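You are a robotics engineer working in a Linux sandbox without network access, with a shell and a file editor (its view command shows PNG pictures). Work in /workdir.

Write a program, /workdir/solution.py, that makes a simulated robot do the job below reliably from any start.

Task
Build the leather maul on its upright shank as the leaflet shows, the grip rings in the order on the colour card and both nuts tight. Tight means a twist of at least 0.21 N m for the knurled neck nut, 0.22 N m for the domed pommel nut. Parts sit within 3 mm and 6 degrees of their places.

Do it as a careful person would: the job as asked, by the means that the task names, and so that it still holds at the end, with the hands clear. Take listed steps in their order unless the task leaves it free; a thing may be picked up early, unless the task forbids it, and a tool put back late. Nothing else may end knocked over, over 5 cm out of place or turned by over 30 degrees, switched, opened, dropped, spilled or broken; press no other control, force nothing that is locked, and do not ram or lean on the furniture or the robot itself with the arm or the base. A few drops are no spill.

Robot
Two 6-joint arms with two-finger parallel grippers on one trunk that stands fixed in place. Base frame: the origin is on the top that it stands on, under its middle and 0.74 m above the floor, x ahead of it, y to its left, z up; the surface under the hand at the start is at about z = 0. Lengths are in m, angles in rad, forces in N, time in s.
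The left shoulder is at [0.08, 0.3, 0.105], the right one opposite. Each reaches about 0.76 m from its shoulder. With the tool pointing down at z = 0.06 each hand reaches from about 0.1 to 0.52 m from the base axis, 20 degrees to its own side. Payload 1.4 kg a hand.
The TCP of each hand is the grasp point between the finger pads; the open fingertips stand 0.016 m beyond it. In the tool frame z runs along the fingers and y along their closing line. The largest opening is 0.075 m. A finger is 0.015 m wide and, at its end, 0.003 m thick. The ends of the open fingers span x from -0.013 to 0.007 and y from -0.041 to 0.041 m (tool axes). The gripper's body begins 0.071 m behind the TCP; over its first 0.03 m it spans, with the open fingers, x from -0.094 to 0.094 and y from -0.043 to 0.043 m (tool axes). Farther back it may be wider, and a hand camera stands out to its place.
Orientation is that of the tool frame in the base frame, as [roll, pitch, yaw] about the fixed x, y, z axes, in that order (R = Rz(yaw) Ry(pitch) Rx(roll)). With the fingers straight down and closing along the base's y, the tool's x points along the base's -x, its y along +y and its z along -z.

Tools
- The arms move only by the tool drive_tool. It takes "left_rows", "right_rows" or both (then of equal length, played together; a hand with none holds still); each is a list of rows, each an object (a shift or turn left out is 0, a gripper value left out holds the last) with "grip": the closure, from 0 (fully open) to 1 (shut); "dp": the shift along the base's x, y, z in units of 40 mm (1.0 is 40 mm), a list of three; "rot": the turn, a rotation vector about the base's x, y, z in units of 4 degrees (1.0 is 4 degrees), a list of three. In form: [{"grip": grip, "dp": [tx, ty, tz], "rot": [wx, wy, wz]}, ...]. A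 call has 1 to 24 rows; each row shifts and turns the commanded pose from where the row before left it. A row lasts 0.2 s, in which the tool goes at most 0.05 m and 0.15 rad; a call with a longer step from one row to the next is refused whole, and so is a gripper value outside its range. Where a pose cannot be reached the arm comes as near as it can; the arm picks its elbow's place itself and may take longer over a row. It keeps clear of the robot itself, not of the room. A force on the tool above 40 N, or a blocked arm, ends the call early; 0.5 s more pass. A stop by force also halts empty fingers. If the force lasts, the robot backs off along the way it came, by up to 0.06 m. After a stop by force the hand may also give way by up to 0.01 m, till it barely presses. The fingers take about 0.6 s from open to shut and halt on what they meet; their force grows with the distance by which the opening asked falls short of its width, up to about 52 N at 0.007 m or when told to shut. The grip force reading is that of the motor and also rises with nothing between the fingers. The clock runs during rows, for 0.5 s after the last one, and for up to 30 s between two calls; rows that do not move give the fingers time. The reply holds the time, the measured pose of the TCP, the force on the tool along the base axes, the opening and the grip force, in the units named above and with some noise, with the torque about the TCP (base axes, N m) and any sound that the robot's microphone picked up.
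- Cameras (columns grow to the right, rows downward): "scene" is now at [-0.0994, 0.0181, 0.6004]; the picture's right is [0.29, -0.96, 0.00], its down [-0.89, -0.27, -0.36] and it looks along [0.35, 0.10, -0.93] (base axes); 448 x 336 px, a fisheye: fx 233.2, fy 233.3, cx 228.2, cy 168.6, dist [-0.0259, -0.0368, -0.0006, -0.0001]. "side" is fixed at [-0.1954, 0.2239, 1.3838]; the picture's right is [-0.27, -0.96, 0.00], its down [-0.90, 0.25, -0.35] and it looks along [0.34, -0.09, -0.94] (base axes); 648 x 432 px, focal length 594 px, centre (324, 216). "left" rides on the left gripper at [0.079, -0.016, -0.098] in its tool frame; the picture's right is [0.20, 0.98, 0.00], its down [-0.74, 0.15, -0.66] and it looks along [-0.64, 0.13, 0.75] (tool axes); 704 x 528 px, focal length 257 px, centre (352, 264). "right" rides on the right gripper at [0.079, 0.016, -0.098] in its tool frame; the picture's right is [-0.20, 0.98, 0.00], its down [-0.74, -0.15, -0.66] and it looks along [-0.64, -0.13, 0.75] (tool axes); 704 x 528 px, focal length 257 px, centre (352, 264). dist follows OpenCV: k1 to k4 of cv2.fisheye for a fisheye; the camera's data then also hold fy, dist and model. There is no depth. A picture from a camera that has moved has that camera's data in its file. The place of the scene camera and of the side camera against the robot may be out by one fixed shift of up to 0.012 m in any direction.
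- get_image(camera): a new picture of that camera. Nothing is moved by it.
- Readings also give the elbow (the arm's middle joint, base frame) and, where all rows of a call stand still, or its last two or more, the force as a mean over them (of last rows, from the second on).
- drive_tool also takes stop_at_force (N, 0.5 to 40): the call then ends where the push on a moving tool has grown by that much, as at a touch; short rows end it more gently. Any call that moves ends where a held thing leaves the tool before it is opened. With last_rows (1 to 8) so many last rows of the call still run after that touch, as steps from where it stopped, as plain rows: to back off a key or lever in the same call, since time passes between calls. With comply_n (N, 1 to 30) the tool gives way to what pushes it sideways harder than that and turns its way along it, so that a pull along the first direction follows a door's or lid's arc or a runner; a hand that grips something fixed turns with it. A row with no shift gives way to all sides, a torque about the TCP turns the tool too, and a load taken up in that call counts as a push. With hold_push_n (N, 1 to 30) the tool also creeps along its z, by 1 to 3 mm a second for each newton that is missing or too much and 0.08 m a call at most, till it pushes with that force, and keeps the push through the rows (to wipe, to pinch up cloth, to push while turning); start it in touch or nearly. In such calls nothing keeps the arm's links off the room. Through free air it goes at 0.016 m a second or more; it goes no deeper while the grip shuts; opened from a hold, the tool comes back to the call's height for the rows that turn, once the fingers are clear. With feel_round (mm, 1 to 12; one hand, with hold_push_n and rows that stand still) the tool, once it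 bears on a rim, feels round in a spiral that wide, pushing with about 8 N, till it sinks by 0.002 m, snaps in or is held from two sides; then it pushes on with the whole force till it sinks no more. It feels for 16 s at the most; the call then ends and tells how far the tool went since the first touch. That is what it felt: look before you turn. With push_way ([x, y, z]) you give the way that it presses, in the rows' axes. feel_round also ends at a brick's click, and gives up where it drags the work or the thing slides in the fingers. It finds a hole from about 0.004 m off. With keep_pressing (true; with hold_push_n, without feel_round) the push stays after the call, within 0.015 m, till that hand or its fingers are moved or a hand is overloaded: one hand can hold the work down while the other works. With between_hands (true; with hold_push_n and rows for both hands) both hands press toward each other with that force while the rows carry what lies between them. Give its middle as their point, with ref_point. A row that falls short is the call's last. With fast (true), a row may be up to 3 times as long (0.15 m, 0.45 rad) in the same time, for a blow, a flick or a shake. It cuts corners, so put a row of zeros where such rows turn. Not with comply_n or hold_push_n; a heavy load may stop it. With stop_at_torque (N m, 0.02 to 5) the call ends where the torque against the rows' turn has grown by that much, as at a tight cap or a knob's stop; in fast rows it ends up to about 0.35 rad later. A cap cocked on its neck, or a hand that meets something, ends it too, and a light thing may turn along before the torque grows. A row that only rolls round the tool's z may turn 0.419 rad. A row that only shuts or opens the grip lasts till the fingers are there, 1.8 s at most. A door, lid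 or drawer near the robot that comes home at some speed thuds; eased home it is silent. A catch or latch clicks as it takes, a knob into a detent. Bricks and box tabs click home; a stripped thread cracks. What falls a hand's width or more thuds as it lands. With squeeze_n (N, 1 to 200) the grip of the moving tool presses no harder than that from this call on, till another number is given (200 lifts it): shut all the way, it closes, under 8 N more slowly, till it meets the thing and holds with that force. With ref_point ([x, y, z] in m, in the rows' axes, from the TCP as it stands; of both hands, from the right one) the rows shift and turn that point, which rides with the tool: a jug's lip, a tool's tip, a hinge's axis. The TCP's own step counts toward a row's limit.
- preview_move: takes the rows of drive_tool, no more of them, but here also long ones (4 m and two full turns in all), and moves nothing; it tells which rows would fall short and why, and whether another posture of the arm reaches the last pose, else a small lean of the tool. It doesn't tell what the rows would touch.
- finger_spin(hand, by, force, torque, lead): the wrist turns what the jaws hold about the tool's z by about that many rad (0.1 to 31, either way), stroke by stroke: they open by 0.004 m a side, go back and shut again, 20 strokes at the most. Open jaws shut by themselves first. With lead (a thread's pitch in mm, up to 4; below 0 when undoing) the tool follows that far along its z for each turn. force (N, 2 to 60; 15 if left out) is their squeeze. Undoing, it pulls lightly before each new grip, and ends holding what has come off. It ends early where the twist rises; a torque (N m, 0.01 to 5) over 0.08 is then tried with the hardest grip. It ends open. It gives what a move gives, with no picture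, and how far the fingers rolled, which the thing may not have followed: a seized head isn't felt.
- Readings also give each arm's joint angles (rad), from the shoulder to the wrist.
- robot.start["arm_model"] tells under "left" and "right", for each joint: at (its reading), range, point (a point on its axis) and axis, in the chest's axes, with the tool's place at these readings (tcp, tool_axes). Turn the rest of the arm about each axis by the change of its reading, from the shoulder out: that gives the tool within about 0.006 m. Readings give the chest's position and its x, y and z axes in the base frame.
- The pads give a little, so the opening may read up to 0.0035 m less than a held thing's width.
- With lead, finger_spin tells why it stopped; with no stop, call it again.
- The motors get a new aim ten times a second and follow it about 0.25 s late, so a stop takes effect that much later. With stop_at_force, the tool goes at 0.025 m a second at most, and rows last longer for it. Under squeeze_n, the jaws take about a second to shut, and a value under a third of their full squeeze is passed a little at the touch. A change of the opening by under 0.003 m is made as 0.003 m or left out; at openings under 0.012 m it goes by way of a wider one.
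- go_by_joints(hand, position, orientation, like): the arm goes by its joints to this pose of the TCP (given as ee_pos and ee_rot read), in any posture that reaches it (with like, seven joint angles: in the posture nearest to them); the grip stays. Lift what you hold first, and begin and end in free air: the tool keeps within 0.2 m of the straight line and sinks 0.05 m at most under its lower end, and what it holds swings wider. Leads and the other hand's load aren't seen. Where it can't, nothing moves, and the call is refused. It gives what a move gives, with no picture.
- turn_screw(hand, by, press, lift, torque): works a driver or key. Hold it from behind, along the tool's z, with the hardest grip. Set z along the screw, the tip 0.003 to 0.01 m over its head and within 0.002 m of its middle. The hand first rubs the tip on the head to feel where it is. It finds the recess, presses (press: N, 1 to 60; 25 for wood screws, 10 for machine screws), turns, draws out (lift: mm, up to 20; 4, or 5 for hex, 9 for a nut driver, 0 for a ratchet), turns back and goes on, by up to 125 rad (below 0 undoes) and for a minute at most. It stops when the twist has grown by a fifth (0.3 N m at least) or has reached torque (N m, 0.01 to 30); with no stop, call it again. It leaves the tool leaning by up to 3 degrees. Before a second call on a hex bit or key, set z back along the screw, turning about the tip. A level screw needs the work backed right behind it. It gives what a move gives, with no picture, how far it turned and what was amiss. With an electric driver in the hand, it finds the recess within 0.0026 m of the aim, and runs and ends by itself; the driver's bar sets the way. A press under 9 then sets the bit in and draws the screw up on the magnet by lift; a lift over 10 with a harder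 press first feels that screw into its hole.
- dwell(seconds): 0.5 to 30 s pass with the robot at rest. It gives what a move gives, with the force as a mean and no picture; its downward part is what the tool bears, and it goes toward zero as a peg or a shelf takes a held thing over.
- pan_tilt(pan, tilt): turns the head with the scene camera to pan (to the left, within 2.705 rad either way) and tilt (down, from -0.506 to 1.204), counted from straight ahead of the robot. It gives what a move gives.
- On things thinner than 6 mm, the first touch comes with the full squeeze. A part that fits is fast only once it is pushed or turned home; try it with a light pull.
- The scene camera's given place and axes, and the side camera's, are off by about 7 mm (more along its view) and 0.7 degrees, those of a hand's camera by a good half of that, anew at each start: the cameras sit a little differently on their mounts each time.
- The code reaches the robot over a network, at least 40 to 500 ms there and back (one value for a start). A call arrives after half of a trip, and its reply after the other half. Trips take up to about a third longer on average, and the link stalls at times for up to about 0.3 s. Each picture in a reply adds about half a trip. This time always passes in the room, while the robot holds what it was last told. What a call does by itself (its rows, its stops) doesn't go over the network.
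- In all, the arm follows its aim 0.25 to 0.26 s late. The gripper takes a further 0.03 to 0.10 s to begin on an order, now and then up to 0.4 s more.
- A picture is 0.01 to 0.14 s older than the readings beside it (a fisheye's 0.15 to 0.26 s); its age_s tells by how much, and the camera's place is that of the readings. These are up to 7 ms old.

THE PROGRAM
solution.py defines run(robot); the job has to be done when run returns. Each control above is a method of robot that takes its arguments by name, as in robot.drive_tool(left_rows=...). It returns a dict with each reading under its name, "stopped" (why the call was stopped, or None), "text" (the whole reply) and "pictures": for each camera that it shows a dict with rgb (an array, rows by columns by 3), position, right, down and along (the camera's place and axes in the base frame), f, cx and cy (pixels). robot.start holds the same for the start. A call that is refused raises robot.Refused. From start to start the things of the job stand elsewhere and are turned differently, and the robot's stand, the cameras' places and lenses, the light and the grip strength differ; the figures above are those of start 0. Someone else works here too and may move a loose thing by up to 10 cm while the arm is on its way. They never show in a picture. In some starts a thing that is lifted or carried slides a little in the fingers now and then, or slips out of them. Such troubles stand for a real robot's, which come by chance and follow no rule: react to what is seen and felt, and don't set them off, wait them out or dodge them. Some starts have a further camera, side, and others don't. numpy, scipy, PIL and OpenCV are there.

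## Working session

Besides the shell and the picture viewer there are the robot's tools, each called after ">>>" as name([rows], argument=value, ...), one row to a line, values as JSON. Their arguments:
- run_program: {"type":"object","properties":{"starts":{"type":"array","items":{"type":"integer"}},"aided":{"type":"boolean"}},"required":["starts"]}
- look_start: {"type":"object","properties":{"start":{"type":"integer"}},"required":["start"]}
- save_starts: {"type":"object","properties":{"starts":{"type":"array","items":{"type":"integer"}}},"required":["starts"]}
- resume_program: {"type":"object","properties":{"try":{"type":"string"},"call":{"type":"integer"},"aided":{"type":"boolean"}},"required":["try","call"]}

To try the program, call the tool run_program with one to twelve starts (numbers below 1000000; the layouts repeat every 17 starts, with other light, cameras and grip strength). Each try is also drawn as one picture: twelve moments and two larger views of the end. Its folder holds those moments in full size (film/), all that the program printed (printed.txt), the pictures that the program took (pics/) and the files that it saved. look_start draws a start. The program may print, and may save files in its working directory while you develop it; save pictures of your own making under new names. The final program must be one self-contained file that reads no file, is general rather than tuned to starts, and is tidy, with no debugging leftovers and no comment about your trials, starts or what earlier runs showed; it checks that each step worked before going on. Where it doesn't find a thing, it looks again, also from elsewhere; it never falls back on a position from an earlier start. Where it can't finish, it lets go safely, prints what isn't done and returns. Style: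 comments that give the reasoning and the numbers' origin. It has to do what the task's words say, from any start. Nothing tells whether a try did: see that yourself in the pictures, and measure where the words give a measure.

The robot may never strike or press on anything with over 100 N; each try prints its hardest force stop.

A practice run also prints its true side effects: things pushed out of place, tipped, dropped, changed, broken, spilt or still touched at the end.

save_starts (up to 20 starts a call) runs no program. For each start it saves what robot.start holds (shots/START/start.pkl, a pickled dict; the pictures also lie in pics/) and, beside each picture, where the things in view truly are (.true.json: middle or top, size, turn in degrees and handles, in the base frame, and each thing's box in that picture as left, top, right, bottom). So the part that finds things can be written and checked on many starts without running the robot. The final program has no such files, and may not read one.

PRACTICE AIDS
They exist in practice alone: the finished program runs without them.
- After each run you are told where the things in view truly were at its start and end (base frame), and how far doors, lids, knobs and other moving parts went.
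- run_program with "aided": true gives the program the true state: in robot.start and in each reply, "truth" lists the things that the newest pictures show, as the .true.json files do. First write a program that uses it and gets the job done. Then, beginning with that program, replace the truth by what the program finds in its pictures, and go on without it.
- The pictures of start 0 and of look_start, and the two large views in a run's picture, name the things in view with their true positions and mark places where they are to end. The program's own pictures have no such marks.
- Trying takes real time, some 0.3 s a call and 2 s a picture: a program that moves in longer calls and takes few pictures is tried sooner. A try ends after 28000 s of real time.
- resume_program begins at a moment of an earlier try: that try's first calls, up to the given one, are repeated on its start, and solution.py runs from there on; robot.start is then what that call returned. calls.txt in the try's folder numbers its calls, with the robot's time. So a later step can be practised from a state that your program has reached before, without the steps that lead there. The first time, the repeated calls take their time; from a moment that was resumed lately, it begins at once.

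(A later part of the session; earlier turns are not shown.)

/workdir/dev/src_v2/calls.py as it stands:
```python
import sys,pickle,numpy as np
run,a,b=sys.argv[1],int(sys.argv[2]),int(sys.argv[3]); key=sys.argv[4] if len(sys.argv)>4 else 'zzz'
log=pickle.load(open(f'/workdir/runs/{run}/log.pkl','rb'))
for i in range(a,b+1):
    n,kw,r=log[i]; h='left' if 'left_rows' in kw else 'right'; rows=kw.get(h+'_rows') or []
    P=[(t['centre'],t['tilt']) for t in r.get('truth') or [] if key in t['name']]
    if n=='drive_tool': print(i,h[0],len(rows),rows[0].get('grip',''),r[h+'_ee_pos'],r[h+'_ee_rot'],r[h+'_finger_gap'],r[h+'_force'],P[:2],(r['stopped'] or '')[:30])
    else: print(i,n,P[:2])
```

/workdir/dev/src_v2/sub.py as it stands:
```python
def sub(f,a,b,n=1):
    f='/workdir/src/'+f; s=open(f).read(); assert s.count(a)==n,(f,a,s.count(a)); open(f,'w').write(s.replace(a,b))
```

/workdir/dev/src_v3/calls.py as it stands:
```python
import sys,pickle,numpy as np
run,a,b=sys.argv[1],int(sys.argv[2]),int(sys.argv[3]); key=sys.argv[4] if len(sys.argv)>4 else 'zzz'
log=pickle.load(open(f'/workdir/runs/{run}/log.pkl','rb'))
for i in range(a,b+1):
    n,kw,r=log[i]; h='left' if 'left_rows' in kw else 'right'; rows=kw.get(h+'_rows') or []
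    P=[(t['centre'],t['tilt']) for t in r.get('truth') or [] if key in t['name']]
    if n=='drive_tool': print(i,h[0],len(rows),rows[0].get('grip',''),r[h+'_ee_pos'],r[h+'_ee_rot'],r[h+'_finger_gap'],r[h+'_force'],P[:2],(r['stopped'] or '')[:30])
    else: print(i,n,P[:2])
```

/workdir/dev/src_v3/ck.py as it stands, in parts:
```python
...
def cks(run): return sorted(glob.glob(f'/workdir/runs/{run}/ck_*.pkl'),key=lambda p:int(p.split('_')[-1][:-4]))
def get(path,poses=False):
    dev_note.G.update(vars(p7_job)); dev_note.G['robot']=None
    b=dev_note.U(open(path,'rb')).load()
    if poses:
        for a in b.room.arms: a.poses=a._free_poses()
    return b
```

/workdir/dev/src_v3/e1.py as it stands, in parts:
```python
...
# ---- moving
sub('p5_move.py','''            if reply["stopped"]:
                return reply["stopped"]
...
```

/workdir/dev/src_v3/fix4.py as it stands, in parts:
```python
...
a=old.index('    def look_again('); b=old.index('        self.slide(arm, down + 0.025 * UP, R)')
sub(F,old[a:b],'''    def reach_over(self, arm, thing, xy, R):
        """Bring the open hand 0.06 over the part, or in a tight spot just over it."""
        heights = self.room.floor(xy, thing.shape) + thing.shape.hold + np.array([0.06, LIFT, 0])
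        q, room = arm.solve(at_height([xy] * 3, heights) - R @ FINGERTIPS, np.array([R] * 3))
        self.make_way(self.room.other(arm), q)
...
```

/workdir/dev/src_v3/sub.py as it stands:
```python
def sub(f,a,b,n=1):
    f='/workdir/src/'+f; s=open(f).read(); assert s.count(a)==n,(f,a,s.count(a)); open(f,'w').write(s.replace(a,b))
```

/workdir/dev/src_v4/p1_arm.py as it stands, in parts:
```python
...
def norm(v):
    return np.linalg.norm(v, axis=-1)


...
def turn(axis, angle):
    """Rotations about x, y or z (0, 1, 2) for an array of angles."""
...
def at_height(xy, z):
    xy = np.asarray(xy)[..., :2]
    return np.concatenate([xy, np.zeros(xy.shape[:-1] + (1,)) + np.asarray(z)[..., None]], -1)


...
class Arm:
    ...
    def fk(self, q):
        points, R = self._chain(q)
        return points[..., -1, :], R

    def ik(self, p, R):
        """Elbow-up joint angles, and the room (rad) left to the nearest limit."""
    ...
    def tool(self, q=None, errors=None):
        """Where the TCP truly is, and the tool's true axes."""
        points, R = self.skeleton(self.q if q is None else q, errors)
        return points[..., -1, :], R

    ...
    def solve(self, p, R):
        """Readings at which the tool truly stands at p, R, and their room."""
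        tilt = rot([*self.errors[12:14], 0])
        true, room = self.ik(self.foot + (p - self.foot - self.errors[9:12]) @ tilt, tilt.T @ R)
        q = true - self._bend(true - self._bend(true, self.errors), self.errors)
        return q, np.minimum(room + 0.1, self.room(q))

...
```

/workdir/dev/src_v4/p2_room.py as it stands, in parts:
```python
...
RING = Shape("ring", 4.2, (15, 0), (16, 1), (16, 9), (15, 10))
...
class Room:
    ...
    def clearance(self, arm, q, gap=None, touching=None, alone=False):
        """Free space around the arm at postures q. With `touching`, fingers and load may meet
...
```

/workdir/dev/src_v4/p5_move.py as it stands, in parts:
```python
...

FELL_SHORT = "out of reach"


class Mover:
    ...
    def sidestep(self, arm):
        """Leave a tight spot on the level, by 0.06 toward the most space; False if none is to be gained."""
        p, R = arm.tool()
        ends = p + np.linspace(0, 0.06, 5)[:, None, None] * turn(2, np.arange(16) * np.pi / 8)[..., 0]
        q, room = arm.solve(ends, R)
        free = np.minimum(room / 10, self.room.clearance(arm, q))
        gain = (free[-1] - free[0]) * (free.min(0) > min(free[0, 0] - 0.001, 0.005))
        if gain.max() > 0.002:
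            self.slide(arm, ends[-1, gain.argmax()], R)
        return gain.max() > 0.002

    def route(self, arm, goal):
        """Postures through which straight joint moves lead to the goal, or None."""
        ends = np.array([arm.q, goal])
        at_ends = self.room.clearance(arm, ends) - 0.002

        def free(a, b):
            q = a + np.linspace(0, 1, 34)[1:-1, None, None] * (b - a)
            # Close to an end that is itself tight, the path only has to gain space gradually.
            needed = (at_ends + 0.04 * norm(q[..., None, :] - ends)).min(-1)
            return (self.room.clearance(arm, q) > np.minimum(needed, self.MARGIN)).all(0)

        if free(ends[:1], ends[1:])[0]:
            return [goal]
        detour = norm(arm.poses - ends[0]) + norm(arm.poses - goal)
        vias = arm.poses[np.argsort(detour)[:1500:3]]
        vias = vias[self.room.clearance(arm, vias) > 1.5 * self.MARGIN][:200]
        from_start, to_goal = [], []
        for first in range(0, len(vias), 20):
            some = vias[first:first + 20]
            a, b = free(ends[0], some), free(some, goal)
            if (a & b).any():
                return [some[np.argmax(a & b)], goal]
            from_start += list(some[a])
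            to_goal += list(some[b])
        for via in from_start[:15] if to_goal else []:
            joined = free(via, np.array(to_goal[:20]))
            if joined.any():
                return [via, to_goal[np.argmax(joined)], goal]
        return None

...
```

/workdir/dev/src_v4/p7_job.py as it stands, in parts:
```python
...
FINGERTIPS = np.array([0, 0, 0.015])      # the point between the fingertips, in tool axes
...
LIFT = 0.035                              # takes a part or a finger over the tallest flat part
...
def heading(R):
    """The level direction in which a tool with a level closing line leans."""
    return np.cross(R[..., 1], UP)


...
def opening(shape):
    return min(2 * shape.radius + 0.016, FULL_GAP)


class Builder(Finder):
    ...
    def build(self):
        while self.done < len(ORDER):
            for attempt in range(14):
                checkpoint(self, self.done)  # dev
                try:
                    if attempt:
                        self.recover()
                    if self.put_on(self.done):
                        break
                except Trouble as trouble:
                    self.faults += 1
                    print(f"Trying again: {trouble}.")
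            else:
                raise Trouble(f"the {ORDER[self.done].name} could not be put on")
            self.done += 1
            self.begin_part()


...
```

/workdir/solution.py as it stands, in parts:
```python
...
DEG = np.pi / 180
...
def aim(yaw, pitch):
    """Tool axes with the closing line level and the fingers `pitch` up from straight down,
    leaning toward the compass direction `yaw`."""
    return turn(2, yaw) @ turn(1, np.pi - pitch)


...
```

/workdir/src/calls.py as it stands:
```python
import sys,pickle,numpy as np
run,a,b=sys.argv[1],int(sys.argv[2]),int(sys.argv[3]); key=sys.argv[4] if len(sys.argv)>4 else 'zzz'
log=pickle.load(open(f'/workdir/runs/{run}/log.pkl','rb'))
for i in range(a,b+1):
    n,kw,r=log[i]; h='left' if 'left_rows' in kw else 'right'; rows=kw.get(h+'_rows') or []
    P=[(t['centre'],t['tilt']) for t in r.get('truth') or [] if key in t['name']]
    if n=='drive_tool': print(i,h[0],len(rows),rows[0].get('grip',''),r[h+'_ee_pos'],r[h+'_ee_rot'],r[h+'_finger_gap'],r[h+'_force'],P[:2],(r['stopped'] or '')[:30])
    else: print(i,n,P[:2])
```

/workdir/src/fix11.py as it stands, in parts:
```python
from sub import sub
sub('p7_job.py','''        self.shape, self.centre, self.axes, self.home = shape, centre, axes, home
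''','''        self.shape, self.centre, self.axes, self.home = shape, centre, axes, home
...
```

```bash
cd /workdir/src; grep -n "" ../runs/045_start179/notes.txt | awk -F'#' '{split($2,a,"]"); if (a[1]>=505 && a[1]<=615) print}' | cut -c1-150 | head -60; python3 calls.py 045_start179 512 530 | cut -c1-200
```

```text
237:[829s #505] aimed [0.06 0.06 5.71]
238:[829s #506]    TRUE along,side,up [0.1  1.44 6.  ] tilt 0 model up 5.715
239:[832s #507] sunk 11.814 [  0.26  -0.56 -11.81] [-0.1  0.2 -1.8]
240:[837s #511] let down 57.451 57.0 [ 0.9  0.3 -0.3]
241:[838s #512] let go 0
242:[840s #513] checkpoint on
243:[840s #514]    rise 0.0 0.914 this view 0.0 0.914
244:[840s #514] checkpoint 9
245:[840s #514] assigned [1. 1. 3. 1. 0.]
246:[840s #514] plan 9 ring [0.41 0.02] 0.107 left
247:[840s #514] relay [0.41 0.02] [0.36 0.16] [ 31.44  10.   -25.    10.  ]
248:[852s #517] TROUBLE the left arm finds no free way
249:[852s #517] checkpoint 9
250:[854s #519] assigned [1. 1. 3. 1. 0.]
251:[854s #519] plan 9 ring [0.41 0.02] 0.107 left
252:[854s #519] relay [0.41 0.02] [ 0.42 -0.1 ] [-20.58  10.    29.07  10.  ]
253:[856s #520] TROUBLE the right arm finds no free way
254:[856s #520] checkpoint 9
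255:[859s #522] assigned [1. 1. 3. 1. 0.]
256:[859s #522] plan 9 ring [0.41 0.02] 0.107 left
257:[859s #522] relay [0.41 0.02] [0.36 0.16] [ 45.44   0.   -46.     0.  ]
258:[860s #523] TROUBLE the left arm finds no free way
259:[860s #523] checkpoint 9
260:[864s #525] assigned [1. 1. 3. 1. 0.]
261:[864s #525] plan 9 ring [0.41 0.02] 0.107 left
262:[864s #525] relay [0.41 0.02] [0.36 0.16] [-31.56  10.   -25.    10.  ]
263:[877s #533] take ring left -32 10 off [-0.43  0.04  0.36] map [0.61 0.4 ]
264:[880s #535] gap 30.6
265:[880s #535] carry [7, 1, 1] 0.013
266:[889s #542] checkpoint 9
267:[897s #546] assign [25.  1.  3.  1.  0.]
268:[901s #548] scan left 3 of 5
269:[901s #548] assigned [0. 1. 3. 2. 0.]
270:[909s #551] scan left 3 of 5
271:[912s #553] scan left 3 of 5
272:[914s #555] scan left 3 of 5
273:[918s #557] scan left 2 of 5
274:[921s #559] scan left 2 of 5
275:[921s #559] fallen 5 0.686 [0.36 0.16 0.01] [0. 0. 1.]
276:[921s #559] plan 9 ring [0.36 0.16] 0.92 left
277:[930s #565] take ring left -25 35 off [ 0.9  -0.75  1.3 ] map [0.69 0.23]
278:[932s #567] gap 30.6
279:[932s #567] carry [5, 8, 5] 0.041
280:[946s #574]       rod clarity 0.243
281:[946s #574]    rod left -1.0 range 0.138
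282:[946s #575]       rod clarity 0.402
283:[946s #575]    part [-1.5  0. ] 3.0 0.948
284:[946s #575]    rod right -0.8 range 0.257
285:[946s #575] align [1.39 0.2  0.  ]
286:[950s #578] aimed [ 0.3  -0.23  5.83]
287:[950s #579]    TRUE along,side,up [ 0.73 -0.7   6.  ] tilt 1 model up 5.813
288:[953s #580] sunk 3.891 [-0.53 -1.05 -3.89] [-2.   1.5 -0.2]
289:[961s #586]       rod clarity 0.194
290:[961s #586]    rod left -1.4 range 0.138
291:[961s #587]       rod clarity 0.256
292:[961s #587]    part [ 1.5 -0.5] 0.0 0.949
293:[961s #587]    rod right 2.2 range 0.258
294:[961s #587] align [-1.23  1.21  0.  ]
295:[965s #590] aimed [-0.15  0.09  6.55]
296:[965s #591]    TRUE along,side,up [0.   0.02 6.  ] tilt 1 model up 6.538
512 r 1 0.0 [0.3279, 0.0041, 0.1705] [-3.113, 0.515, -2.283] 0.0746 [-0.1, -0.7, -0.6] [] 
513 r 6  [0.2841, -0.0471, 0.1767] [-3.114, 0.518, -2.283] 0.0746 [-0.3, -1.1, -1.0] [] 
514 get_image []
515 r 20  [0.1928, -0.367, 0.2668] [-3.096, 0.773, 2.712] 0.0746 [0.1, -0.7, 0.0] [] 
516 l 1 0.36 [0.32, 0.1918, 0.276] [-2.978, 1.004, 2.876] 0.048 [-0.6, 0.2, -1.3] [] 
517 l 12  [0.2, 0.3603, 0.2662] [-3.091, 0.756, -2.615] 0.048 [0.7, 0.0, -0.5] [] 
518 l 1 0.36 [0.2, 0.3604, 0.2662] [-3.089, 0.756, -2.615] 0.048 [0.8, -1.0, -0.8] [] 
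519 r 1 0.0 [0.1927, -0.367, 0.2667] [-3.096, 0.773, 2.712] 0.0746 [0.4, 0.7, 0.8] [] 
520 r 1 0.36 [0.1917, -0.3667, 0.2656] [-3.091, 0.77, 2.718] 0.0477 [0.1, 1.2, 0.1] [] 
521 l 1 0.36 [0.1999, 0.3604, 0.2664] [-3.089, 0.756, -2.615] 0.048 [-0.5, -0.1, 0.0] [] 
522 r 1 0.36 [0.1917, -0.3667, 0.2656] [-3.091, 0.768, 2.717] 0.0477 [0.0, -0.4, 0.7] [] 
523 l 1 0.36 [0.1999, 0.3604, 0.2664] [-3.089, 0.756, -2.615] 0.048 [-0.5, -0.2, 0.2] [] 
524 l 1 0.36 [0.1999, 0.3604, 0.2665] [-3.089, 0.756, -2.615] 0.048 [0.7, 0.0, -0.4] [] 
525 r 1 0.36 [0.1917, -0.3667, 0.2656] [-3.091, 0.768, 2.717] 0.0477 [0.1, 0.2, 0.1] [] 
526 l 1 0.36 [0.1999, 0.3604, 0.2665] [-3.089, 0.756, -2.615] 0.048 [0.1, -0.7, -0.4] [] 
527 l 24  [0.4063, 0.031, 0.087] [-3.137, 0.155, 2.681] 0.048 [-0.5, 1.0, -0.1] [] 
528 l 3  [0.404, 0.0231, 0.0816] [-3.135, 0.148, 2.665] 0.048 [-0.5, 0.1, 0.1] [] 
529 get_image []
530 l 4  [0.4068, 0.0203, 0.046] [-3.135, 0.154, 2.665] 0.048 [1.9, -2.0, 0.8] [] 
```

```bash
cd /workdir/src; cat p2_room.py; cat ck.py
```

```text
from p1_arm import *  # build


# ---------------------------------------------------------------------------- the things

class Shape:
    """A turned part, given by the radius of the bore in its top face and by its outline as
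    (radius, height) pairs, all in mm."""

    def __init__(self, name, bore, *outline):
        self.name, self.bore = name, bore / 1000
        self.profile = np.array(outline) / 1000
        self.radius, self.height = self.profile.max(0)
        self.middle = self.height / 2
        # Fingertips go almost down to the table, but take the tall head above its middle.
        self.hold = 0.003 if self.height < 0.03 else 0.04
        self.bulk = np.hypot(self.radius, self.height / 2)
        angle = np.linspace(0, 2 * np.pi, 48, endpoint=False)
        self.points = np.array([[r * np.cos(a), r * np.sin(a), z - self.middle]
                                for r, z in self.profile for a in angle])


# Sizes of the kit, measured in calibrated pictures.
HEAD = Shape("head", 6.2, (25, 0), (28, 3), (28, 57), (25, 60))
WIDE_WASHER = Shape("wide washer", 6, (22, 0), (23, 1), (23, 7), (22, 8))
NECK_NUT = Shape("neck nut", 5.6, (15.5, 0), (16.3, 1), (16.3, 13), (15.5, 14))
RING = Shape("ring", 4.2, (15, 0), (16, 1), (16, 9), (15, 10))
SMALL_WASHER = Shape("small washer", 4.2, (15, 0), (16, 1), (16, 7), (15, 8))
POMMEL = Shape("pommel nut", 0, (14, 0), (17, 4), (18, 10), (17, 15), (14, 19), (7, 22))
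# On its side the head has to be pinched at the height of its axis.
LYING_HEAD = Shape("head", 6.2, *HEAD.profile * 1000)
LYING_HEAD.hold = 0.022
# The leaflet's order, from the bottom up.
ORDER = [HEAD, WIDE_WASHER, NECK_NUT] + [RING] * 9 + [SMALL_WASHER, POMMEL]
PLATE = np.array([0.09, 0.12, 0.008])    # the board under the socket
SOCKET_TOP = 0.020
SEATS = SOCKET_TOP + np.cumsum([0] + [shape.height for shape in ORDER])
TIP = 0.211                              # height of the shank's upper end
ROD = 0.004                              # radius of its upper half
LEAN = 30 * DEG                          # card and leaflet lean back by this
ARMS_APART = 0.04                        # the robot itself keeps its arms this far apart


class Box:
    """An upright box. `size` is along its heading, across it, and up."""

    def __init__(self, xy, yaw, size):
        self.xy, self.yaw, self.size = np.array(xy, float), yaw, np.array(size)

    def local(self, points):
        return (points - at_height(self.xy, 0)) @ turn(2, self.yaw)

    def distance(self, points):
        return norm(np.maximum(abs(self.local(points)) - self.size * [0.5, 0.5, 1], 0))


class Sign(Box):
    """Card or leaflet: a sheet that leans back over its foot and faces against its heading."""

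    def distance(self, points):
        x, _, z = np.moveaxis(self.local(points), -1, 0)
        return np.maximum(super().distance(points), z * np.sin(LEAN) - (x + self.size[0] / 2) * np.cos(LEAN))

    def face(self, right, up):
        """Points of the sheet, counted from the middle of its lower edge."""
        local = np.stack(np.broadcast_arrays(up * np.sin(LEAN) - self.size[0] / 2, -right, up * np.cos(LEAN)), -1)
        return at_height(self.xy, 0) + local @ turn(2, self.yaw).T


CARD_SIZE = (0.100, 0.200, 0.135)
LEAFLET_SIZE = (0.193, 0.420, 0.265)
# The card's nine colour stripes, from number 1 at the head end: 0.064 wide, 0.01 high.
STRIPES = 0.0305 + 0.01137 * np.arange(9)
STRIPE_MIDDLE = 0.004


class Room:
    """What is known to stand on the table, and how far points are from it."""

    def __init__(self, start):
        self.arms = [Arm(start, hand) for hand in ("left", "right")]
        self.things = []
        self.card = self.leaflet = self.plate = None
        self.base_plates = [Box(arm.foot[:2], 0, (0.072, 0.2, 0.006)) for arm in self.arms]
        self.guarded = [Box(arm.foot[:2], 0, (0.075, 0.215, 0.06)) for arm in self.arms]
        self.built = SOCKET_TOP           # how high the shank is filled
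        self.jostled = False              # whether it may have been left leaning
        # Until the survey is done, the head's camera and each arm can be 25 mm out.
        self.doubt = 0.04

    def other(self, arm):
        return self.arms[arm is self.arms[0]]

    def posts(self, skip=None):
        """Upright cylinders as x, y, radius, top."""
        posts = [(-0.02, 0, 0.06, 0.25), (-0.07, 0, 0.06, 0.7)]      # the head's mast leans back
        posts += [(*thing.xy, thing.shape.radius, thing.shape.height) for thing in self.things if thing is not skip]
        if self.plate and skip is not self.plate:
            # The socket, then head, grip and rod with the 2 to 3 mm that they can lean.
            steps = (0.033, SOCKET_TOP), (0.03, min(self.built, SEATS[2])), (0.019, self.built), (ROD + 0.003, TIP)
            posts += [(*self.plate.xy, *step) for step in steps]
        return np.array(posts)

    def distance(self, points, skip=None):
        """Distance to all but the table top and the arms."""
        under = self.plate if skip in self.things and self.floor(skip.xy, skip.shape) else None
        return np.minimum(cylinder_distance(points, self.posts(skip)), self.box_distance(points, under))

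    def box_distance(self, points, skip=None):
        boxes = (self.card, self.leaflet, self.plate, *self.base_plates)
        return np.min([box.distance(points) for box in boxes if box not in (None, skip)], 0)

    def floor(self, xy, shape):
        """How much the plate raises a part at xy: 5 mm if it leans on the edge, 8 mm if on top."""
        return 0.006 * (self.plate.distance(at_height(xy, 0)) < shape.radius - 0.005)

    def arm_distance(self, points, arm):
        centres, radii = arm.balls()
        nearest = (cdist(points.reshape(-1, 3), centres) - radii).min(1).reshape(points.shape[:-1])
        return np.minimum(nearest, base_distance(points, arm.true_foot()))

    def guard_distance(self, arm, q, gap):
        """For each ball of the hand, the distance to where the robot refuses to take it: near the
        feet, the shoulder and the upper arm. It goes by its readings; the sizes are from preview_move."""
        centres = arm.balls(q, gap, 0 * arm.errors)[0]
        hand, upper_arm = centres[..., :-10, :], centres[..., -5:, :]
        shoulder = arm.foot + turn(2, q[..., :1]) @ [0.033, 0, 0.105]
        return np.min([norm(hand - shoulder) - 0.042, norm(hand[..., None, :] - upper_arm[..., None, :, :]).min(-1) - 0.032,
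                       *(box.distance(hand) for box in self.guarded), base_distance(hand, arm.foot)], 0)

    def clearance(self, arm, q, gap=None, touching=None, alone=False):
        """Free space around the arm at postures q. With `touching`, fingers and load may meet
        that thing and the table; with `alone`, all of the other arm but its base is taken to be away."""
        centres, radii = arm.balls(q, gap)
        hand = len(radii) - 10
        free = np.minimum(self.distance(centres) - self.doubt, centres[..., 2])
        if touching:
            working = list(range(2 * len(FINGER_BALLS))) + [hand - 1] * bool(arm.load)
            free[..., working] = self.distance(centres[..., working, :], touching)
        other = self.other(arm)
        apart = base_distance(centres, other.true_foot()) if alone else self.arm_distance(centres, other)
        free = np.minimum(free, apart - ARMS_APART)
        free[..., :hand] = np.minimum(free[..., :hand], self.guard_distance(arm, q, gap))
        return (free - radii).min(-1)

    def in_sight(self, arm, q, points, stop_short=0.035):
        """Whether the camera of the arm at posture q has a free line to each point."""
        eye = arm.camera(q)[0]
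        rays = points - eye
        samples = eye + np.linspace(0.02, norm(rays) - stop_short, 40)[..., None] * unit(rays)
        free = np.minimum(self.distance(samples), self.arm_distance(samples, self.other(arm)))
        return np.minimum(free, base_distance(samples, arm.true_foot())).min(0) > 0


def cylinder_distance(points, posts):
    flat = points.reshape(-1, 3)
    beside = np.maximum(cdist(flat[:, :2], posts[:, :2]) - posts[:, 2], 0)
    above = np.maximum(flat[:, 2:] - posts[:, 3], 0)
    return np.sqrt((beside * beside + above * above).min(1)).reshape(points.shape[:-1])


def base_distance(points, foot):
    return cylinder_distance(points, np.array([[*foot[:2], 0.055, 0.155]]))
import sys,glob,pickle
import p7_job,dev_note
from p7_job import *
def cks(run): return sorted(glob.glob(f'/workdir/runs/{run}/ck_*.pkl'),key=lambda p:int(p.split('_')[-1][:-4]))
def get(path,poses=False):
    dev_note.G.update(vars(p7_job)); dev_note.G['robot']=None
    b=dev_note.U(open(path,'rb')).load()
    if poses:
        for a in b.room.arms: a.poses=a._free_poses()
    return b
```

```bash
cd /workdir/src; export OMP_NUM_THREADS=1; cat > t43.py <<'E'
from ck import *
c=[p for p in cks('045_start179') if p.endswith('ck_519.pkl') or p.endswith('ck_517.pkl') or p.endswith('ck_520.pkl') or p.endswith('ck_514.pkl') or p.endswith('ck_601.pkl')]
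print(c)
b=get(c[1],poses=True)
room=b.room
thing=min(room.things,key=lambda t:norm(t.xy-[.41,.02]))
print(thing.xy, room.plate.xy, room.built)
for arm,yaw,pitch in ((room.arms[0],31.44,10),(room.arms[1],-20.58,10),(room.arms[0],45.44,0),(room.arms[0],-31.56,10)):
    R=aim(yaw*DEG,pitch*DEG); xy=thing.xy
    arm.gap=opening(RING)
    heights = thing.shape.hold + np.array([0.06, LIFT, 0])
    q, rm = arm.solve(at_height([xy] * 3, heights) - R @ FINGERTIPS, np.array([R] * 3))
    print(arm.hand,yaw,pitch,rm.round(3),room.clearance(arm,q).round(4),room.clearance(arm,q,opening(RING),thing,True).round(4), [b.route(arm,x) is not None for x in q[:2]])
    # straight up
    hs=np.arange(0.035,0.25,0.02)
    q, rm = arm.solve(at_height([xy] * len(hs), hs) - R @ FINGERTIPS, np.array([R] * len(hs)))
    print('   up',room.clearance(arm,q).round(3), rm.round(2))
E
python3 t43.py 2>&1 | cut -c1-220
```

```text
['/workdir/runs/045_start179/ck_514.pkl', '/workdir/runs/045_start179/ck_517.pkl', '/workdir/runs/045_start179/ck_520.pkl', '/workdir/runs/045_start179/ck_601.pkl']
[0.41 0.02] [0.33 0.01] 0.16199999999999998
left 31.44 10 [0.14 0.24 0.38] [ 0.02  0.01 -0.  ] [0.02 0.01 0.01] [False, False]
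   up [0.01 0.02 0.03 0.03 0.03 0.04 0.04 0.04 0.04 0.04 0.04] [ 0.26  0.17  0.09 -0.02 -0.15 -0.35 -0.38 -0.41 -0.44 -0.47 -0.5 ]
right -20.58 10 [0.04 0.17 0.32] [ 0.02  0.02 -0.  ] [0.02 0.02 0.02] [False, False]
   up [0.01 0.02 0.03 0.02 0.02 0.03 0.03 0.03 0.03 0.02 0.02] [ 0.18  0.09 -0.04 -0.3  -0.3  -0.3  -0.32 -0.35 -0.38 -0.4  -0.43]
left 45.44 0 [0.06 0.17 0.3 ] [ 0.03  0.03 -0.  ] [0.03 0.03 0.01] [False, False]
   up [0.02 0.03 0.03 0.03 0.04 0.04 0.03 0.03 0.03 0.04 0.04] [ 0.18  0.1   0.01 -0.1  -0.25 -0.4  -0.44 -0.47 -0.49 -0.52 -0.55]
left -31.56 10 [0.25 0.36 0.49] [ 0.01  0.01 -0.  ] [0.01 0.01 0.01] [True, True]
   up [0.01 0.01 0.02 0.02 0.03 0.03 0.02 0.02 0.02 0.01 0.01] [ 0.37  0.29  0.2   0.1  -0.03 -0.32 -0.32 -0.32 -0.33 -0.36 -0.39]
```

```bash
cd /workdir/src; sed -n 60,245p p1_arm.py
```

```text
def picture_pose(picture):
    axes = np.array([picture["right"], picture["down"], picture["along"]]).T
    return np.array(picture["position"], float), Rotation.from_matrix(axes).as_matrix()


# ---------------------------------------------------------------------------- one arm

# Balls that cover the gripper, as x, y, z, radius in tool axes: the data sheet's spans, and
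# the fingers' taper as the hand's own camera shows it. A finger's y counts from its pad.
FINGER_BALLS = np.array([[-0.003, 0.002, 0.010, 0.009], [-0.005, 0.004, -0.006, 0.012],
                         [-0.012, 0.008, -0.028, 0.017], [-0.008, 0.013, -0.058, 0.019],
                         [-0.045, 0.013, -0.058, 0.024]])
BODY_BALLS = np.array([[-0.019, 0.022, -0.092, 0.028], [-0.019, -0.022, -0.092, 0.028],
                       [-0.069, 0.022, -0.092, 0.028], [-0.069, -0.022, -0.092, 0.028],
                       [-0.078, 0.0, -0.084, 0.020], [-0.044, 0.0, -0.125, 0.036],
                       [-0.044, 0.0, -0.170, 0.055]])
FULL_GAP = 0.075
# Corners of the last 36 mm of a finger, from its outline in the hand's own pictures.
FINGER_END = np.array([[5.2, 0.5, 16], [5.2, 3.5, 16], [-7.4, 0.5, 16], [-7.4, 3.5, 16],
                       [-8.2, 0.5, -20], [6.1, 0.5, -20], [6.1, 8.6, -20]]) / 1000


class Arm:
    """Kinematics of one arm, as read and as it truly stands.

    Joint angles q always mean readings. The true pose differs from the read one by degrees
    and centimetres; `errors` describes that and is estimated from the arm's own pictures:
    6 joint offsets, sag per N m of joints 2 to 4, shift (3) and tilt (2) of the foot, and
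    shift (3) and turn (3) of the camera on its mount. USUAL and SPREAD are the mean and the
    scatter that such fits give for this make of arm; its foot leans back by a degree.
    """

    USUAL = np.r_[np.zeros(6), 0.06 * DEG, np.zeros(6), -1 * DEG, np.zeros(6)]
    SPREAD = np.r_[np.array([0.7, 1.2, 1.2, 3, 1.5, 3, 0.05, 0.15, 0.35]) * DEG, 0.015, 0.008, 0.006,
                   [0.45 * DEG] * 2, [0.004] * 3, [0.35 * DEG] * 3]
    AXES = (2, 1, 1, 1, 0, 2)

    def __init__(self, start, hand):
        self.hand = hand
        self.errors = self.USUAL
        self.load = None
        self.opened = FULL_GAP            # how wide the fingers were when they were last open
        self._measure(start["arm_model"][hand], np.array(start["chest position"]))
        self.read(start)
        p, R = self.fk(self.q)
        eye, eye_axes = picture_pose(start["pictures"][hand])
        self.eye, self.eye_axes = R.T @ (eye - p), R.T @ eye_axes
        self.poses = self._free_poses()

    def _measure(self, model, chest):
        """Link vectors, from the maker's model turned back to where the arm stands straight up."""
        used = [i for i, axis in enumerate(model["axis"]) if np.any(axis)]
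        axes, points = unit(np.array(model["axis"])[used]), np.array(model["point"])[used] + chest
        tcp = np.array(model["tcp"]) + chest
        straight = np.array([0, 0, 0, 0, np.pi / 2, 0])
        for i in reversed(range(6)):
            R = rot(axes[i] * (straight[i] - model["at"][used[i]]))
            tcp = points[i] + R @ (tcp - points[i])
            points[i + 1:] = points[i] + (points[i + 1:] - points[i]) @ R.T
            axes[i + 1:] = axes[i + 1:] @ R.T
        sign = np.sign(axes[range(6), self.AXES])
        self.limits = np.sort((np.array(model["range"])[used] - straight[:, None]) * sign[:, None])
        wrist = [points[5, 0], 0, points[4, 2]]
        nodes = np.array([points[0] * [1, 1, 0], *points[1:4], wrist, wrist, tcp])
        nodes[:, 1] = points[0, 1]
        self.foot, self.links = nodes[0], np.diff(nodes, axis=0)

    def _free_poses(self):
        """A fixed spread of postures above the table, to look from and to route through."""
        low = [0.10, -110 * DEG, 0.10, -70 * DEG, -15 * DEG, -20 * DEG]
        high = [0.45, 110 * DEG, 0.40, 70 * DEG, 65 * DEG, 20 * DEG]
        reach, bearing, z, yaw, pitch, roll = np.random.default_rng(0).uniform(low, high, (30000, 6)).T
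        p = self.foot + np.c_[reach * np.cos(bearing), reach * np.sin(bearing), z]
        q, room = self.ik(p, aim(bearing + yaw, pitch) @ turn(2, roll))
        # Nothing is known of the room beside and behind the table, so the hand stays over it.
        return q[(room > 0.12) & (abs(p[:, 1]) < 0.52) & (p[:, 0] > 0.08)]

    def read(self, reply):
        R = Rotation.from_euler("xyz", reply[self.hand + "_ee_rot"]).as_matrix()
        self.q = self.ik(np.array(reply[self.hand + "_ee_pos"]), R)[0]
        self.gap = reply[self.hand + "_finger_gap"]
        self.force = np.array(reply[self.hand + "_force"])
        self.torque = np.array(reply[self.hand + "_wrist_torque"])

    def _chain(self, q):
        """Places of foot, joints and TCP, and the tool's axes."""
        R, points = np.eye(3), [self.foot + np.zeros(q.shape[:-1] + (3,))]
        for i, axis in enumerate(self.AXES):
            R = R @ turn(axis, q[..., i])
            points.append(points[-1] + R @ self.links[i])
        return np.stack(points, -2), R

    def fk(self, q):
        points, R = self._chain(q)
        return points[..., -1, :], R

    def ik(self, p, R):
        """Elbow-up joint angles, and the room (rad) left to the nearest limit."""
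        wrist = p - R @ self.links[5] - self.foot
        q1 = np.arctan2(wrist[..., 1], wrist[..., 0])
        M = turn(2, -q1) @ R
        lean = np.arctan2(M[..., 0, 2], M[..., 2, 2]) % (2 * np.pi)
        q5 = -np.arcsin(np.clip(M[..., 1, 2], -1, 1))
        q6 = np.arctan2(M[..., 1, 0], M[..., 1, 1])
        x = norm(wrist[..., :2]) - self.links[0, 0] - self.links[3, 2] * np.sin(lean)
        z = wrist[..., 2] - self.links[0, 2] - self.links[3, 2] * np.cos(lean)
        a, b = norm(self.links[1:3])
        bend = np.arccos(np.clip((x * x + z * z - a * a - b * b) / (2 * a * b), -1, 1))
        q2 = np.arctan2(x, z) - np.arctan2(b * np.sin(bend), a + b * np.cos(bend))
        q3 = bend - np.arctan2(self.links[2, 0], self.links[2, 2])
        q = np.stack([q1, q2, q3, lean - q2 - q3, q5, q6], -1)
        return q, self.room(q)

    def room(self, q):
        # Under 0.55 rad on joint 3 the elbow is nearly straight and the arm steers badly.
        return np.minimum(np.minimum(q - self.limits[:, 0], self.limits[:, 1] - q).min(-1), q[..., 2] - 0.55)

    def _bend(self, q, errors):
        """True joint angles less read ones. Weights (N m at full lever) are rough guesses for an
        arm of this size; the estimated sag makes up for them."""
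        hand = 1.3 * np.sin(q[..., 1:4].sum(-1))
        forearm = 4.8 * np.sin(q[..., 1:3].sum(-1) + np.arctan2(self.links[2, 0], self.links[2, 2]))
        upper_arm = 8.0 * np.sin(q[..., 1])
        bend = np.zeros(q.shape) + errors[:6]
        bend[..., 1:4] += errors[6:9] * np.stack([hand + forearm + upper_arm, hand + forearm, hand], -1)
        return bend

    def true_foot(self):
        return self.foot + self.errors[9:12]

    def skeleton(self, q, errors=None):
        errors = self.errors if errors is None else errors
        points, R = self._chain(q + self._bend(q, errors))
        tilt = rot([*errors[12:14], 0])
        return self.foot + errors[9:12] + (points - self.foot) @ tilt.T, tilt @ R

    def tool(self, q=None, errors=None):
        """Where the TCP truly is, and the tool's true axes."""
        points, R = self.skeleton(self.q if q is None else q, errors)
        return points[..., -1, :], R

    def camera(self, q=None, errors=None):
        errors = self.errors if errors is None else errors
        p, R = self.tool(q, errors)
        return p + R @ (self.eye + errors[14:17]), R @ rot(errors[17:20]) @ self.eye_axes

    def solve(self, p, R):
        """Readings at which the tool truly stands at p, R, and their room."""
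        tilt = rot([*self.errors[12:14], 0])
        true, room = self.ik(self.foot + (p - self.foot - self.errors[9:12]) @ tilt, tilt.T @ R)
        q = true - self._bend(true - self._bend(true, self.errors), self.errors)
        return q, np.minimum(room + 0.1, self.room(q))

    def frames(self, q, points):
        """Whether the camera at each posture has each point in the part of its picture that the
        fingers leave free, and the lines from the camera to the points."""
        eye, axes = self.camera(q)
        rays = points - eye[..., None, :]
        local = rays @ axes
        across, down = np.moveaxis(local[..., :2] / np.maximum(local[..., 2:], 1e-3), -1, 0)
        return (abs(across) < 1.2) & (down > -0.88) & (down < np.where(abs(across) > 0.7, 0, -0.3)), rays

    def finger(self, side):
        """Corners of a finger's end (side 1 or -1) in tool axes."""
        return (FINGER_END + [0, self.gap / 2, 0]) * [1, side, 1]

    def hand_balls(self, gap):
        """Fingers first, then body, camera and what is carried."""
        finger = FINGER_BALLS + [0, gap / 2, 0, 0]
        # The camera is a cube behind its lens, on a stalk from the wrist; the other hand's pictures show both.
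        camera = self.eye - 0.014 * self.eye_axes[:, 2]
        stalk = np.linspace([-0.02, 0, -0.125, 0.012], [*camera, 0.012], 6)[1:-1]
        balls = [finger, finger * [1, -1, 1, 1], BODY_BALLS, stalk, [[*camera, 0.023]]]
        if self.load:
            balls.append([[*self.load.centre, self.load.shape.bulk]])
        return np.concatenate(balls)

    def balls(self, q=None, gap=None, errors=None):
        """Centres and radii of balls that cover the hand and then, five each, forearm and upper arm."""
        points, R = self.skeleton(self.q if q is None else q, errors)
        hand = self.hand_balls(self.gap if gap is None else gap)
        along = np.linspace(1, 0.2, 5)[:, None]
        centres = [points[..., 6:, :] + hand[:, :3] @ np.swapaxes(R, -1, -2)]
        centres += [points[..., [i], :] * (1 - along) + points[..., [i + 1], :] * along for i in (2, 1)]
        return np.concatenate(centres, -2), np.r_[hand[:, 3], [0.045] * 10]
```

```bash
cd /workdir/src; export OMP_NUM_THREADS=1; python3 - <<'E'
from sub import sub
sub('p5_move.py','''        from_start, to_goal = [], []
''','''        # A tight spot, as behind the shank, may be open to one side only.
        p, R = arm.tool(ends)
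        aside, room = arm.solve(p + 0.12 * COMPASS[:, None], R)
        vias = np.vstack([vias, aside[room > 0.03]])
        from_start, to_goal = [], []
''')
sub('p5_move.py','''np.linspace(0, 0.06, 5)[:, None, None] * turn(2, np.arange(16) * np.pi / 8)[..., 0]''','''np.linspace(0, 0.06, 5)[:, None, None] * COMPASS''')
sub('p5_move.py','''FELL_SHORT = "out of reach"
''','''FELL_SHORT = "out of reach"
COMPASS = turn(2, np.arange(16) * np.pi / 8)[..., 0]      # level directions all round
''')
E
python3 t43.py 2>&1 | grep -v up| cut -c1-220; grep -n "#59[0-9]\|#60[0-9]" ../runs/045_start179/notes.txt | cut -c1-140
```

```text
['/workdir/runs/045_start179/ck_514.pkl', '/workdir/runs/045_start179/ck_517.pkl', '/workdir/runs/045_start179/ck_520.pkl', '/workdir/runs/045_start179/ck_601.pkl']
[0.41 0.02] [0.33 0.01] 0.16199999999999998
left 31.44 10 [0.14 0.24 0.38] [ 0.02  0.01 -0.  ] [0.02 0.01 0.01] [False, False]
right -20.58 10 [0.04 0.17 0.32] [ 0.02  0.02 -0.  ] [0.02 0.02 0.02] [False, False]
left 45.44 0 [0.06 0.17 0.3 ] [ 0.03  0.03 -0.  ] [0.03 0.03 0.01] [False, False]
left -31.56 10 [0.25 0.36 0.49] [ 0.01  0.01 -0.  ] [0.01 0.01 0.01] [True, True]
295:[965s #590] aimed [-0.15  0.09  6.55]
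296:[965s #591]    TRUE along,side,up [0.   0.02 6.  ] tilt 1 model up 6.538
297:[968s #592] sunk 13.033 [ -0.12   0.54 -13.03] [ 0.8 -0.1 -1. ]
298:[972s #595] let down 46.493 47.0 [ 0.9 -1.1  0.4]
299:[973s #596] let go 0
300:[975s #597] checkpoint on
301:[975s #598]    rise 0.0 0.932 this view 0.0 0.932
302:[975s #598] checkpoint 10
303:[975s #598] assigned [1. 3. 2. 0.]
304:[975s #598] plan 10 ring [0.45 0.14] 0.573 left
305:[986s #601] TROUBLE the left arm finds no free way
306:[986s #601] checkpoint 10
307:[988s #603] assigned [1. 3. 2. 0.]
308:[988s #603] plan 10 ring [0.45 0.14] 0.365 left
```

```bash
cd /workdir/src; export OMP_NUM_THREADS=1; cat >> t43.py <<'E'
    q, rm = arm.solve(at_height([xy] * 3, heights) - R @ FINGERTIPS, np.array([R] * 3))
    p,RR=arm.tool(q[0])
    aside, rm = arm.solve(p + 0.12 * COMPASS, RR)
    print('   room',(rm*100).round().astype(int))
    print('   cl',(room.clearance(arm,aside)*1000).round().astype(int))
    path=q[0]+np.linspace(0,1,20)[:,None,None]*(aside-q[0])
    print('   path',(room.clearance(arm,path).min(0)*1000).round().astype(int))
    path=arm.q+np.linspace(0,1,20)[:,None,None]*(aside-arm.q)
    print('   from',(room.clearance(arm,path).min(0)*1000).round().astype(int), room.clearance(arm,arm.q), room.clearance(arm,q[0])*1000)
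E
python3 t43.py 2>&1 | grep -v " up"| cut -c1-220
```

```text
['/workdir/runs/045_start179/ck_514.pkl', '/workdir/runs/045_start179/ck_517.pkl', '/workdir/runs/045_start179/ck_520.pkl', '/workdir/runs/045_start179/ck_601.pkl']
[0.41 0.02] [0.33 0.01] 0.16199999999999998
left 31.44 10 [0.14 0.24 0.38] [ 0.02  0.01 -0.  ] [0.02 0.01 0.01] [False, False]
   room [-32 -32   0  24  35  40  40  37  32  23   9 -32 -32 -32 -32 -32]
   cl [ 30  29   4   4  15  27  21 -12 -24 -28 -14  18   6   3  17  28]
   path [ 22  18   4 -13 -23 -12 -12 -19 -30 -28 -19   6   6   3  17  22]
   from [ 16   4   0   4  15  27  21 -12 -24 -28 -23   9   6   3  17  28] 0.07308408848320508 21.949037328483413
right -20.58 10 [0.04 0.17 0.32] [ 0.02  0.02 -0.  ] [0.02 0.02 0.02] [False, False]
   room [-30 -30 -30 -30 -30 -30 -14  18  30  37  41  40  35  22 -30 -30]
   cl [ 10  19  14   0   4  10   5 -24 -19 -24   3  37  18  16  23  17]
   path [  6  19  14   0   4  -1  -8 -24 -36 -28 -12 -10 -23 -15  -4  -1]
   from [ 10   4  -1  -3   4  -4 -11 -24 -23 -24   3  37  18  16  23  17] 0.06864400794571487 22.502456759838594
left 45.44 0 [0.06 0.17 0.3 ] [ 0.03  0.03 -0.  ] [0.03 0.03 0.01] [False, False]
   room [-32 -32 -32   9  23  30  33  33  30  24  10 -32 -32 -32 -32 -32]
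   cl [ 34  10  -8   4   9  14  23  -5 -21 -36 -24  13   5  11  21  21]
   path [ 28  10  -8   4   6 -21 -12 -12 -28 -36 -24   9   5  11  21  21]
   from [ 20   1  -8   4   9  14  23  -5 -21 -36 -24  11   5  11  21  21] 0.07308408848320508 27.51381951587647
left -31.56 10 [0.25 0.36 0.49] [ 0.01  0.01 -0.  ] [0.01 0.01 0.01] [True, True]
   room [-32 -32   3  31  42  48  50  49  46  38  24 -32 -32 -32 -32 -32]
   cl [ 29  36  20   1   9  38   2 -26 -23 -19   6  22   6 -14 -23  11]
   path [  9  12  13   1   9  11 -12 -28 -36 -21 -10  -9 -15 -23 -23  -1]
   from [ 16   0  -7  -4   9  38   2 -26 -23 -25 -10  11 -11 -22 -23  11] 0.07308408848320508 12.741307743245251
```

```bash
cd /workdir/src; export OMP_NUM_THREADS=1; cp ../dev/src_v4/p5_move.py p5_move.py; cat > t44.py <<'E'
from ck import *
b=get('/workdir/runs/045_start179/ck_601.pkl',poses=True)
room=b.room
thing=min(room.things,key=lambda t:norm(t.xy-[.45,.14]))
arm,xy,R=b.tried[-1]
print(xy, np.arctan2(*heading(R)[1::-1])/DEG, room.card.xy, room.card.yaw)
arm.gap=opening(RING)
heights = thing.shape.hold + np.array([0.06, LIFT, 0])
q, rm = arm.solve(at_height([xy] * 3, heights) - R @ FINGERTIPS, np.array([R] * 3))
print(rm.round(3),room.clearance(arm,q).round(4),[b.route(arm,x) is not None for x in q[:2]])
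hs=np.arange(0.035,0.25,0.02)
q, rm = arm.solve(at_height([xy] * len(hs), hs) - R @ FINGERTIPS, np.array([R] * len(hs)))
print('   up',(room.clearance(arm,q)*1000).round(), (rm*100).round())
E
python3 t44.py 2>&1 | cut -c1-220
```

```text
[0.45 0.14] 61.40385623483879 [0.48 0.29] -0.17295967349287972
[0.19 0.28 0.39] [ 0.02  0.01 -0.  ] [False, False]
   up [13. 23. 23. 23. 23. 30. 35. 41. 40. 42. 46.] [ 30.  22.  14.   6.  -3. -13. -25. -48. -54. -57. -59.]
```

```bash
cd /workdir/src; export OMP_NUM_THREADS=1; python3 - <<'E'
from sub import sub
sub('p5_move.py','''        vias = arm.poses[np.argsort(detour)[:1500:3]]
        vias = vias[self.room.clearance(arm, vias) > 1.5 * self.MARGIN][:200]
''','''        # The way into a tight spot, as behind the shank, may need a corner close to it.
        near = (ends + np.random.default_rng(0).normal(0, 0.3, (300, 1, 6))).reshape(-1, 6)
        choices = arm.poses[np.argsort(detour)[:1500:3]], near[arm.room(near) > 0.03]
        vias = np.vstack([q[self.room.clearance(arm, q) > 1.5 * self.MARGIN][:200] for q in choices])
''')
E
time python3 t44.py 2>&1 | head -2| cut -c1-220;  time python3 t43.py 2>&1 | grep "^left\|^right" | cut -c1-220
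```

```text
[0.45 0.14] 61.40385623483879 [0.48 0.29] -0.17295967349287972
[0.19 0.28 0.39] [ 0.02  0.01 -0.  ] [True, True]
left 31.44 10 [0.14 0.24 0.38] [ 0.02  0.01 -0.  ] [0.02 0.01 0.01] [True, True]
real	0m1.321s
user	0m1.206s
sys	0m0.111s

real	0m1.442s
user	0m1.308s
sys	0m0.136s
```

```bash
cd /workdir/src; export OMP_NUM_THREADS=1; python3 - <<'E'
from sub import sub
sub('p5_move.py','''near[arm.room(near) > 0.03]''','''near[arm.allowed(near, 0.03)]''')
sub('p1_arm.py','''        q, room = self.ik(p, aim(bearing + yaw, pitch) @ turn(2, roll))
        # Nothing is known of the room beside and behind the table, so the hand stays over it.
        return q[(room > 0.12) & (abs(p[:, 1]) < 0.52) & (p[:, 0] > 0.08)]
''','''        q = self.ik(p, aim(bearing + yaw, pitch) @ turn(2, roll))[0]
        return q[self.allowed(q, 0.12)]

    def allowed(self, q, room):
        """Whether the joints have that much room and the hand is over the table. Nothing is
        known of what stands beside and behind it."""
        p = self.fk(q)[0]
        return (self.room(q) > room) & (abs(p[:, 1]) < 0.52) & (p[:, 0] > 0.08)
''')
sub('p7_job.py','range(14)','range(18)')
E
head -n -7 t43.py > x && mv x t43.py; python3 t44.py 2>&1 | head -2| cut -c1-220;  python3 t43.py 2>&1 | grep "^left\|^right\|Err" | cut -c1-220; python3 - <<'E'
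from ck import *
b=get('/workdir/runs/045_start179/ck_601.pkl',poses=True)
print([len(a.poses) for a in b.room.arms])
E
cd ../dev/src_v4; cp ../../src/{ck,dev_note}.py . ; python3 - <<'E'
from ck import *
b=get('/workdir/runs/045_start179/ck_601.pkl',poses=True)
print([len(a.poses) for a in b.room.arms])
E
```

```text
[0.45 0.14] 61.40385623483879 [0.48 0.29] -0.17295967349287972
[0.19 0.28 0.39] [ 0.02  0.01 -0.  ] [True, True]
left 31.44 10 [0.14 0.24 0.38] [ 0.02  0.01 -0.  ] [0.02 0.01 0.01] [True, True]
right -20.58 10 [0.04 0.17 0.32] [ 0.02  0.02 -0.  ] [0.02 0.02 0.02] [True, True]
left 45.44 0 [0.06 0.17 0.3 ] [ 0.03  0.03 -0.  ] [0.03 0.03 0.01] [True, True]
left -31.56 10 [0.25 0.36 0.49] [ 0.01  0.01 -0.  ] [0.01 0.01 0.01] [True, True]
[6510, 6628]
[6510, 6628]
```

```bash
cd /workdir/src; awk -F'#' '{split($2,a,"]"); if (a[1]>=530 && a[1]<=610) print}' ../runs/045_start181/notes.txt | grep -v "clarity" | cut -c1-130 | head -70
```

```text
[1041s #532] take ring left 4 35 off [0.01 0.43 1.22] map [0.01 0.21]
[1045s #534] gap 30.7
[1045s #534] carry [12, 8, 5] 0.037
[1056s #540]    rod left 0.6 range 0.133
[1056s #541]    part [1.75 0.  ] 0.0 0.956
[1056s #541]    rod right 1.0 range 0.244
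[1056s #541] align [-1.33  0.67  0.  ]
[1063s #546] aimed [-0.25  0.28  6.62]
[1063s #547]    TRUE along,side,up [ 0.74 -0.67  7.  ] tilt 0 model up 6.634
[1067s #548] sunk 0.623 [ 3.43 -3.81 -0.62] [0.  0.3 3.9]
[1074s #553]    rod left -0.6 range 0.132
[1074s #554]    part [2. 0.] 0.0 0.932
[1074s #554]    rod right 0.6 range 0.261
[1074s #554] align [0.24 1.39 0.  ]
[1082s #559] aimed [ 1.   -0.6   5.64]
[1082s #560]    TRUE along,side,up [1.41 0.07 6.  ] tilt 2 model up 5.65
[1086s #561] sunk 1.655 [ 1.5  -1.75 -1.65] [-0.7  0.5  2.1]
[1092s #566]    rod left -0.2 range 0.132
[1092s #567]    part [3.25 1.  ] 0.0 0.921
[1092s #567]    rod right 1.8 range 0.243
[1092s #567] align [-0.67  0.34  0.  ]
[1097s #570] aimed [0.3  0.01 6.22]
[1097s #571]    TRUE along,side,up [ 0.   -0.01  7.  ] tilt 2 model up 6.231
[1101s #572] sunk 1.641 [ 1.78 -2.6  -1.64] [-0.1  0.3  3. ]
[1103s #573] TROUBLE the ring does not go on the shank
[1103s #573] checkpoint 6
[1112s #578] carry [11, 8, 1] 0.023
[1130s #587] close in left 55.0 [   7.16 -102.84]
[1148s #594] straighten 7.4
[1160s #598] straighten 7.4
[1173s #602] straighten 7.8
[1176s #604] let go 0
[1178s #605] assign [25.  2.  3.  3.  6.  9.  3.  4.]
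[1183s #608] scan left 4 of 8
[1183s #608] assigned [1. 2. 3. 3. 6. 9. 3. 4.]
[1183s #608] plan 6 ring [0.34 0.28] 0.853 left
```

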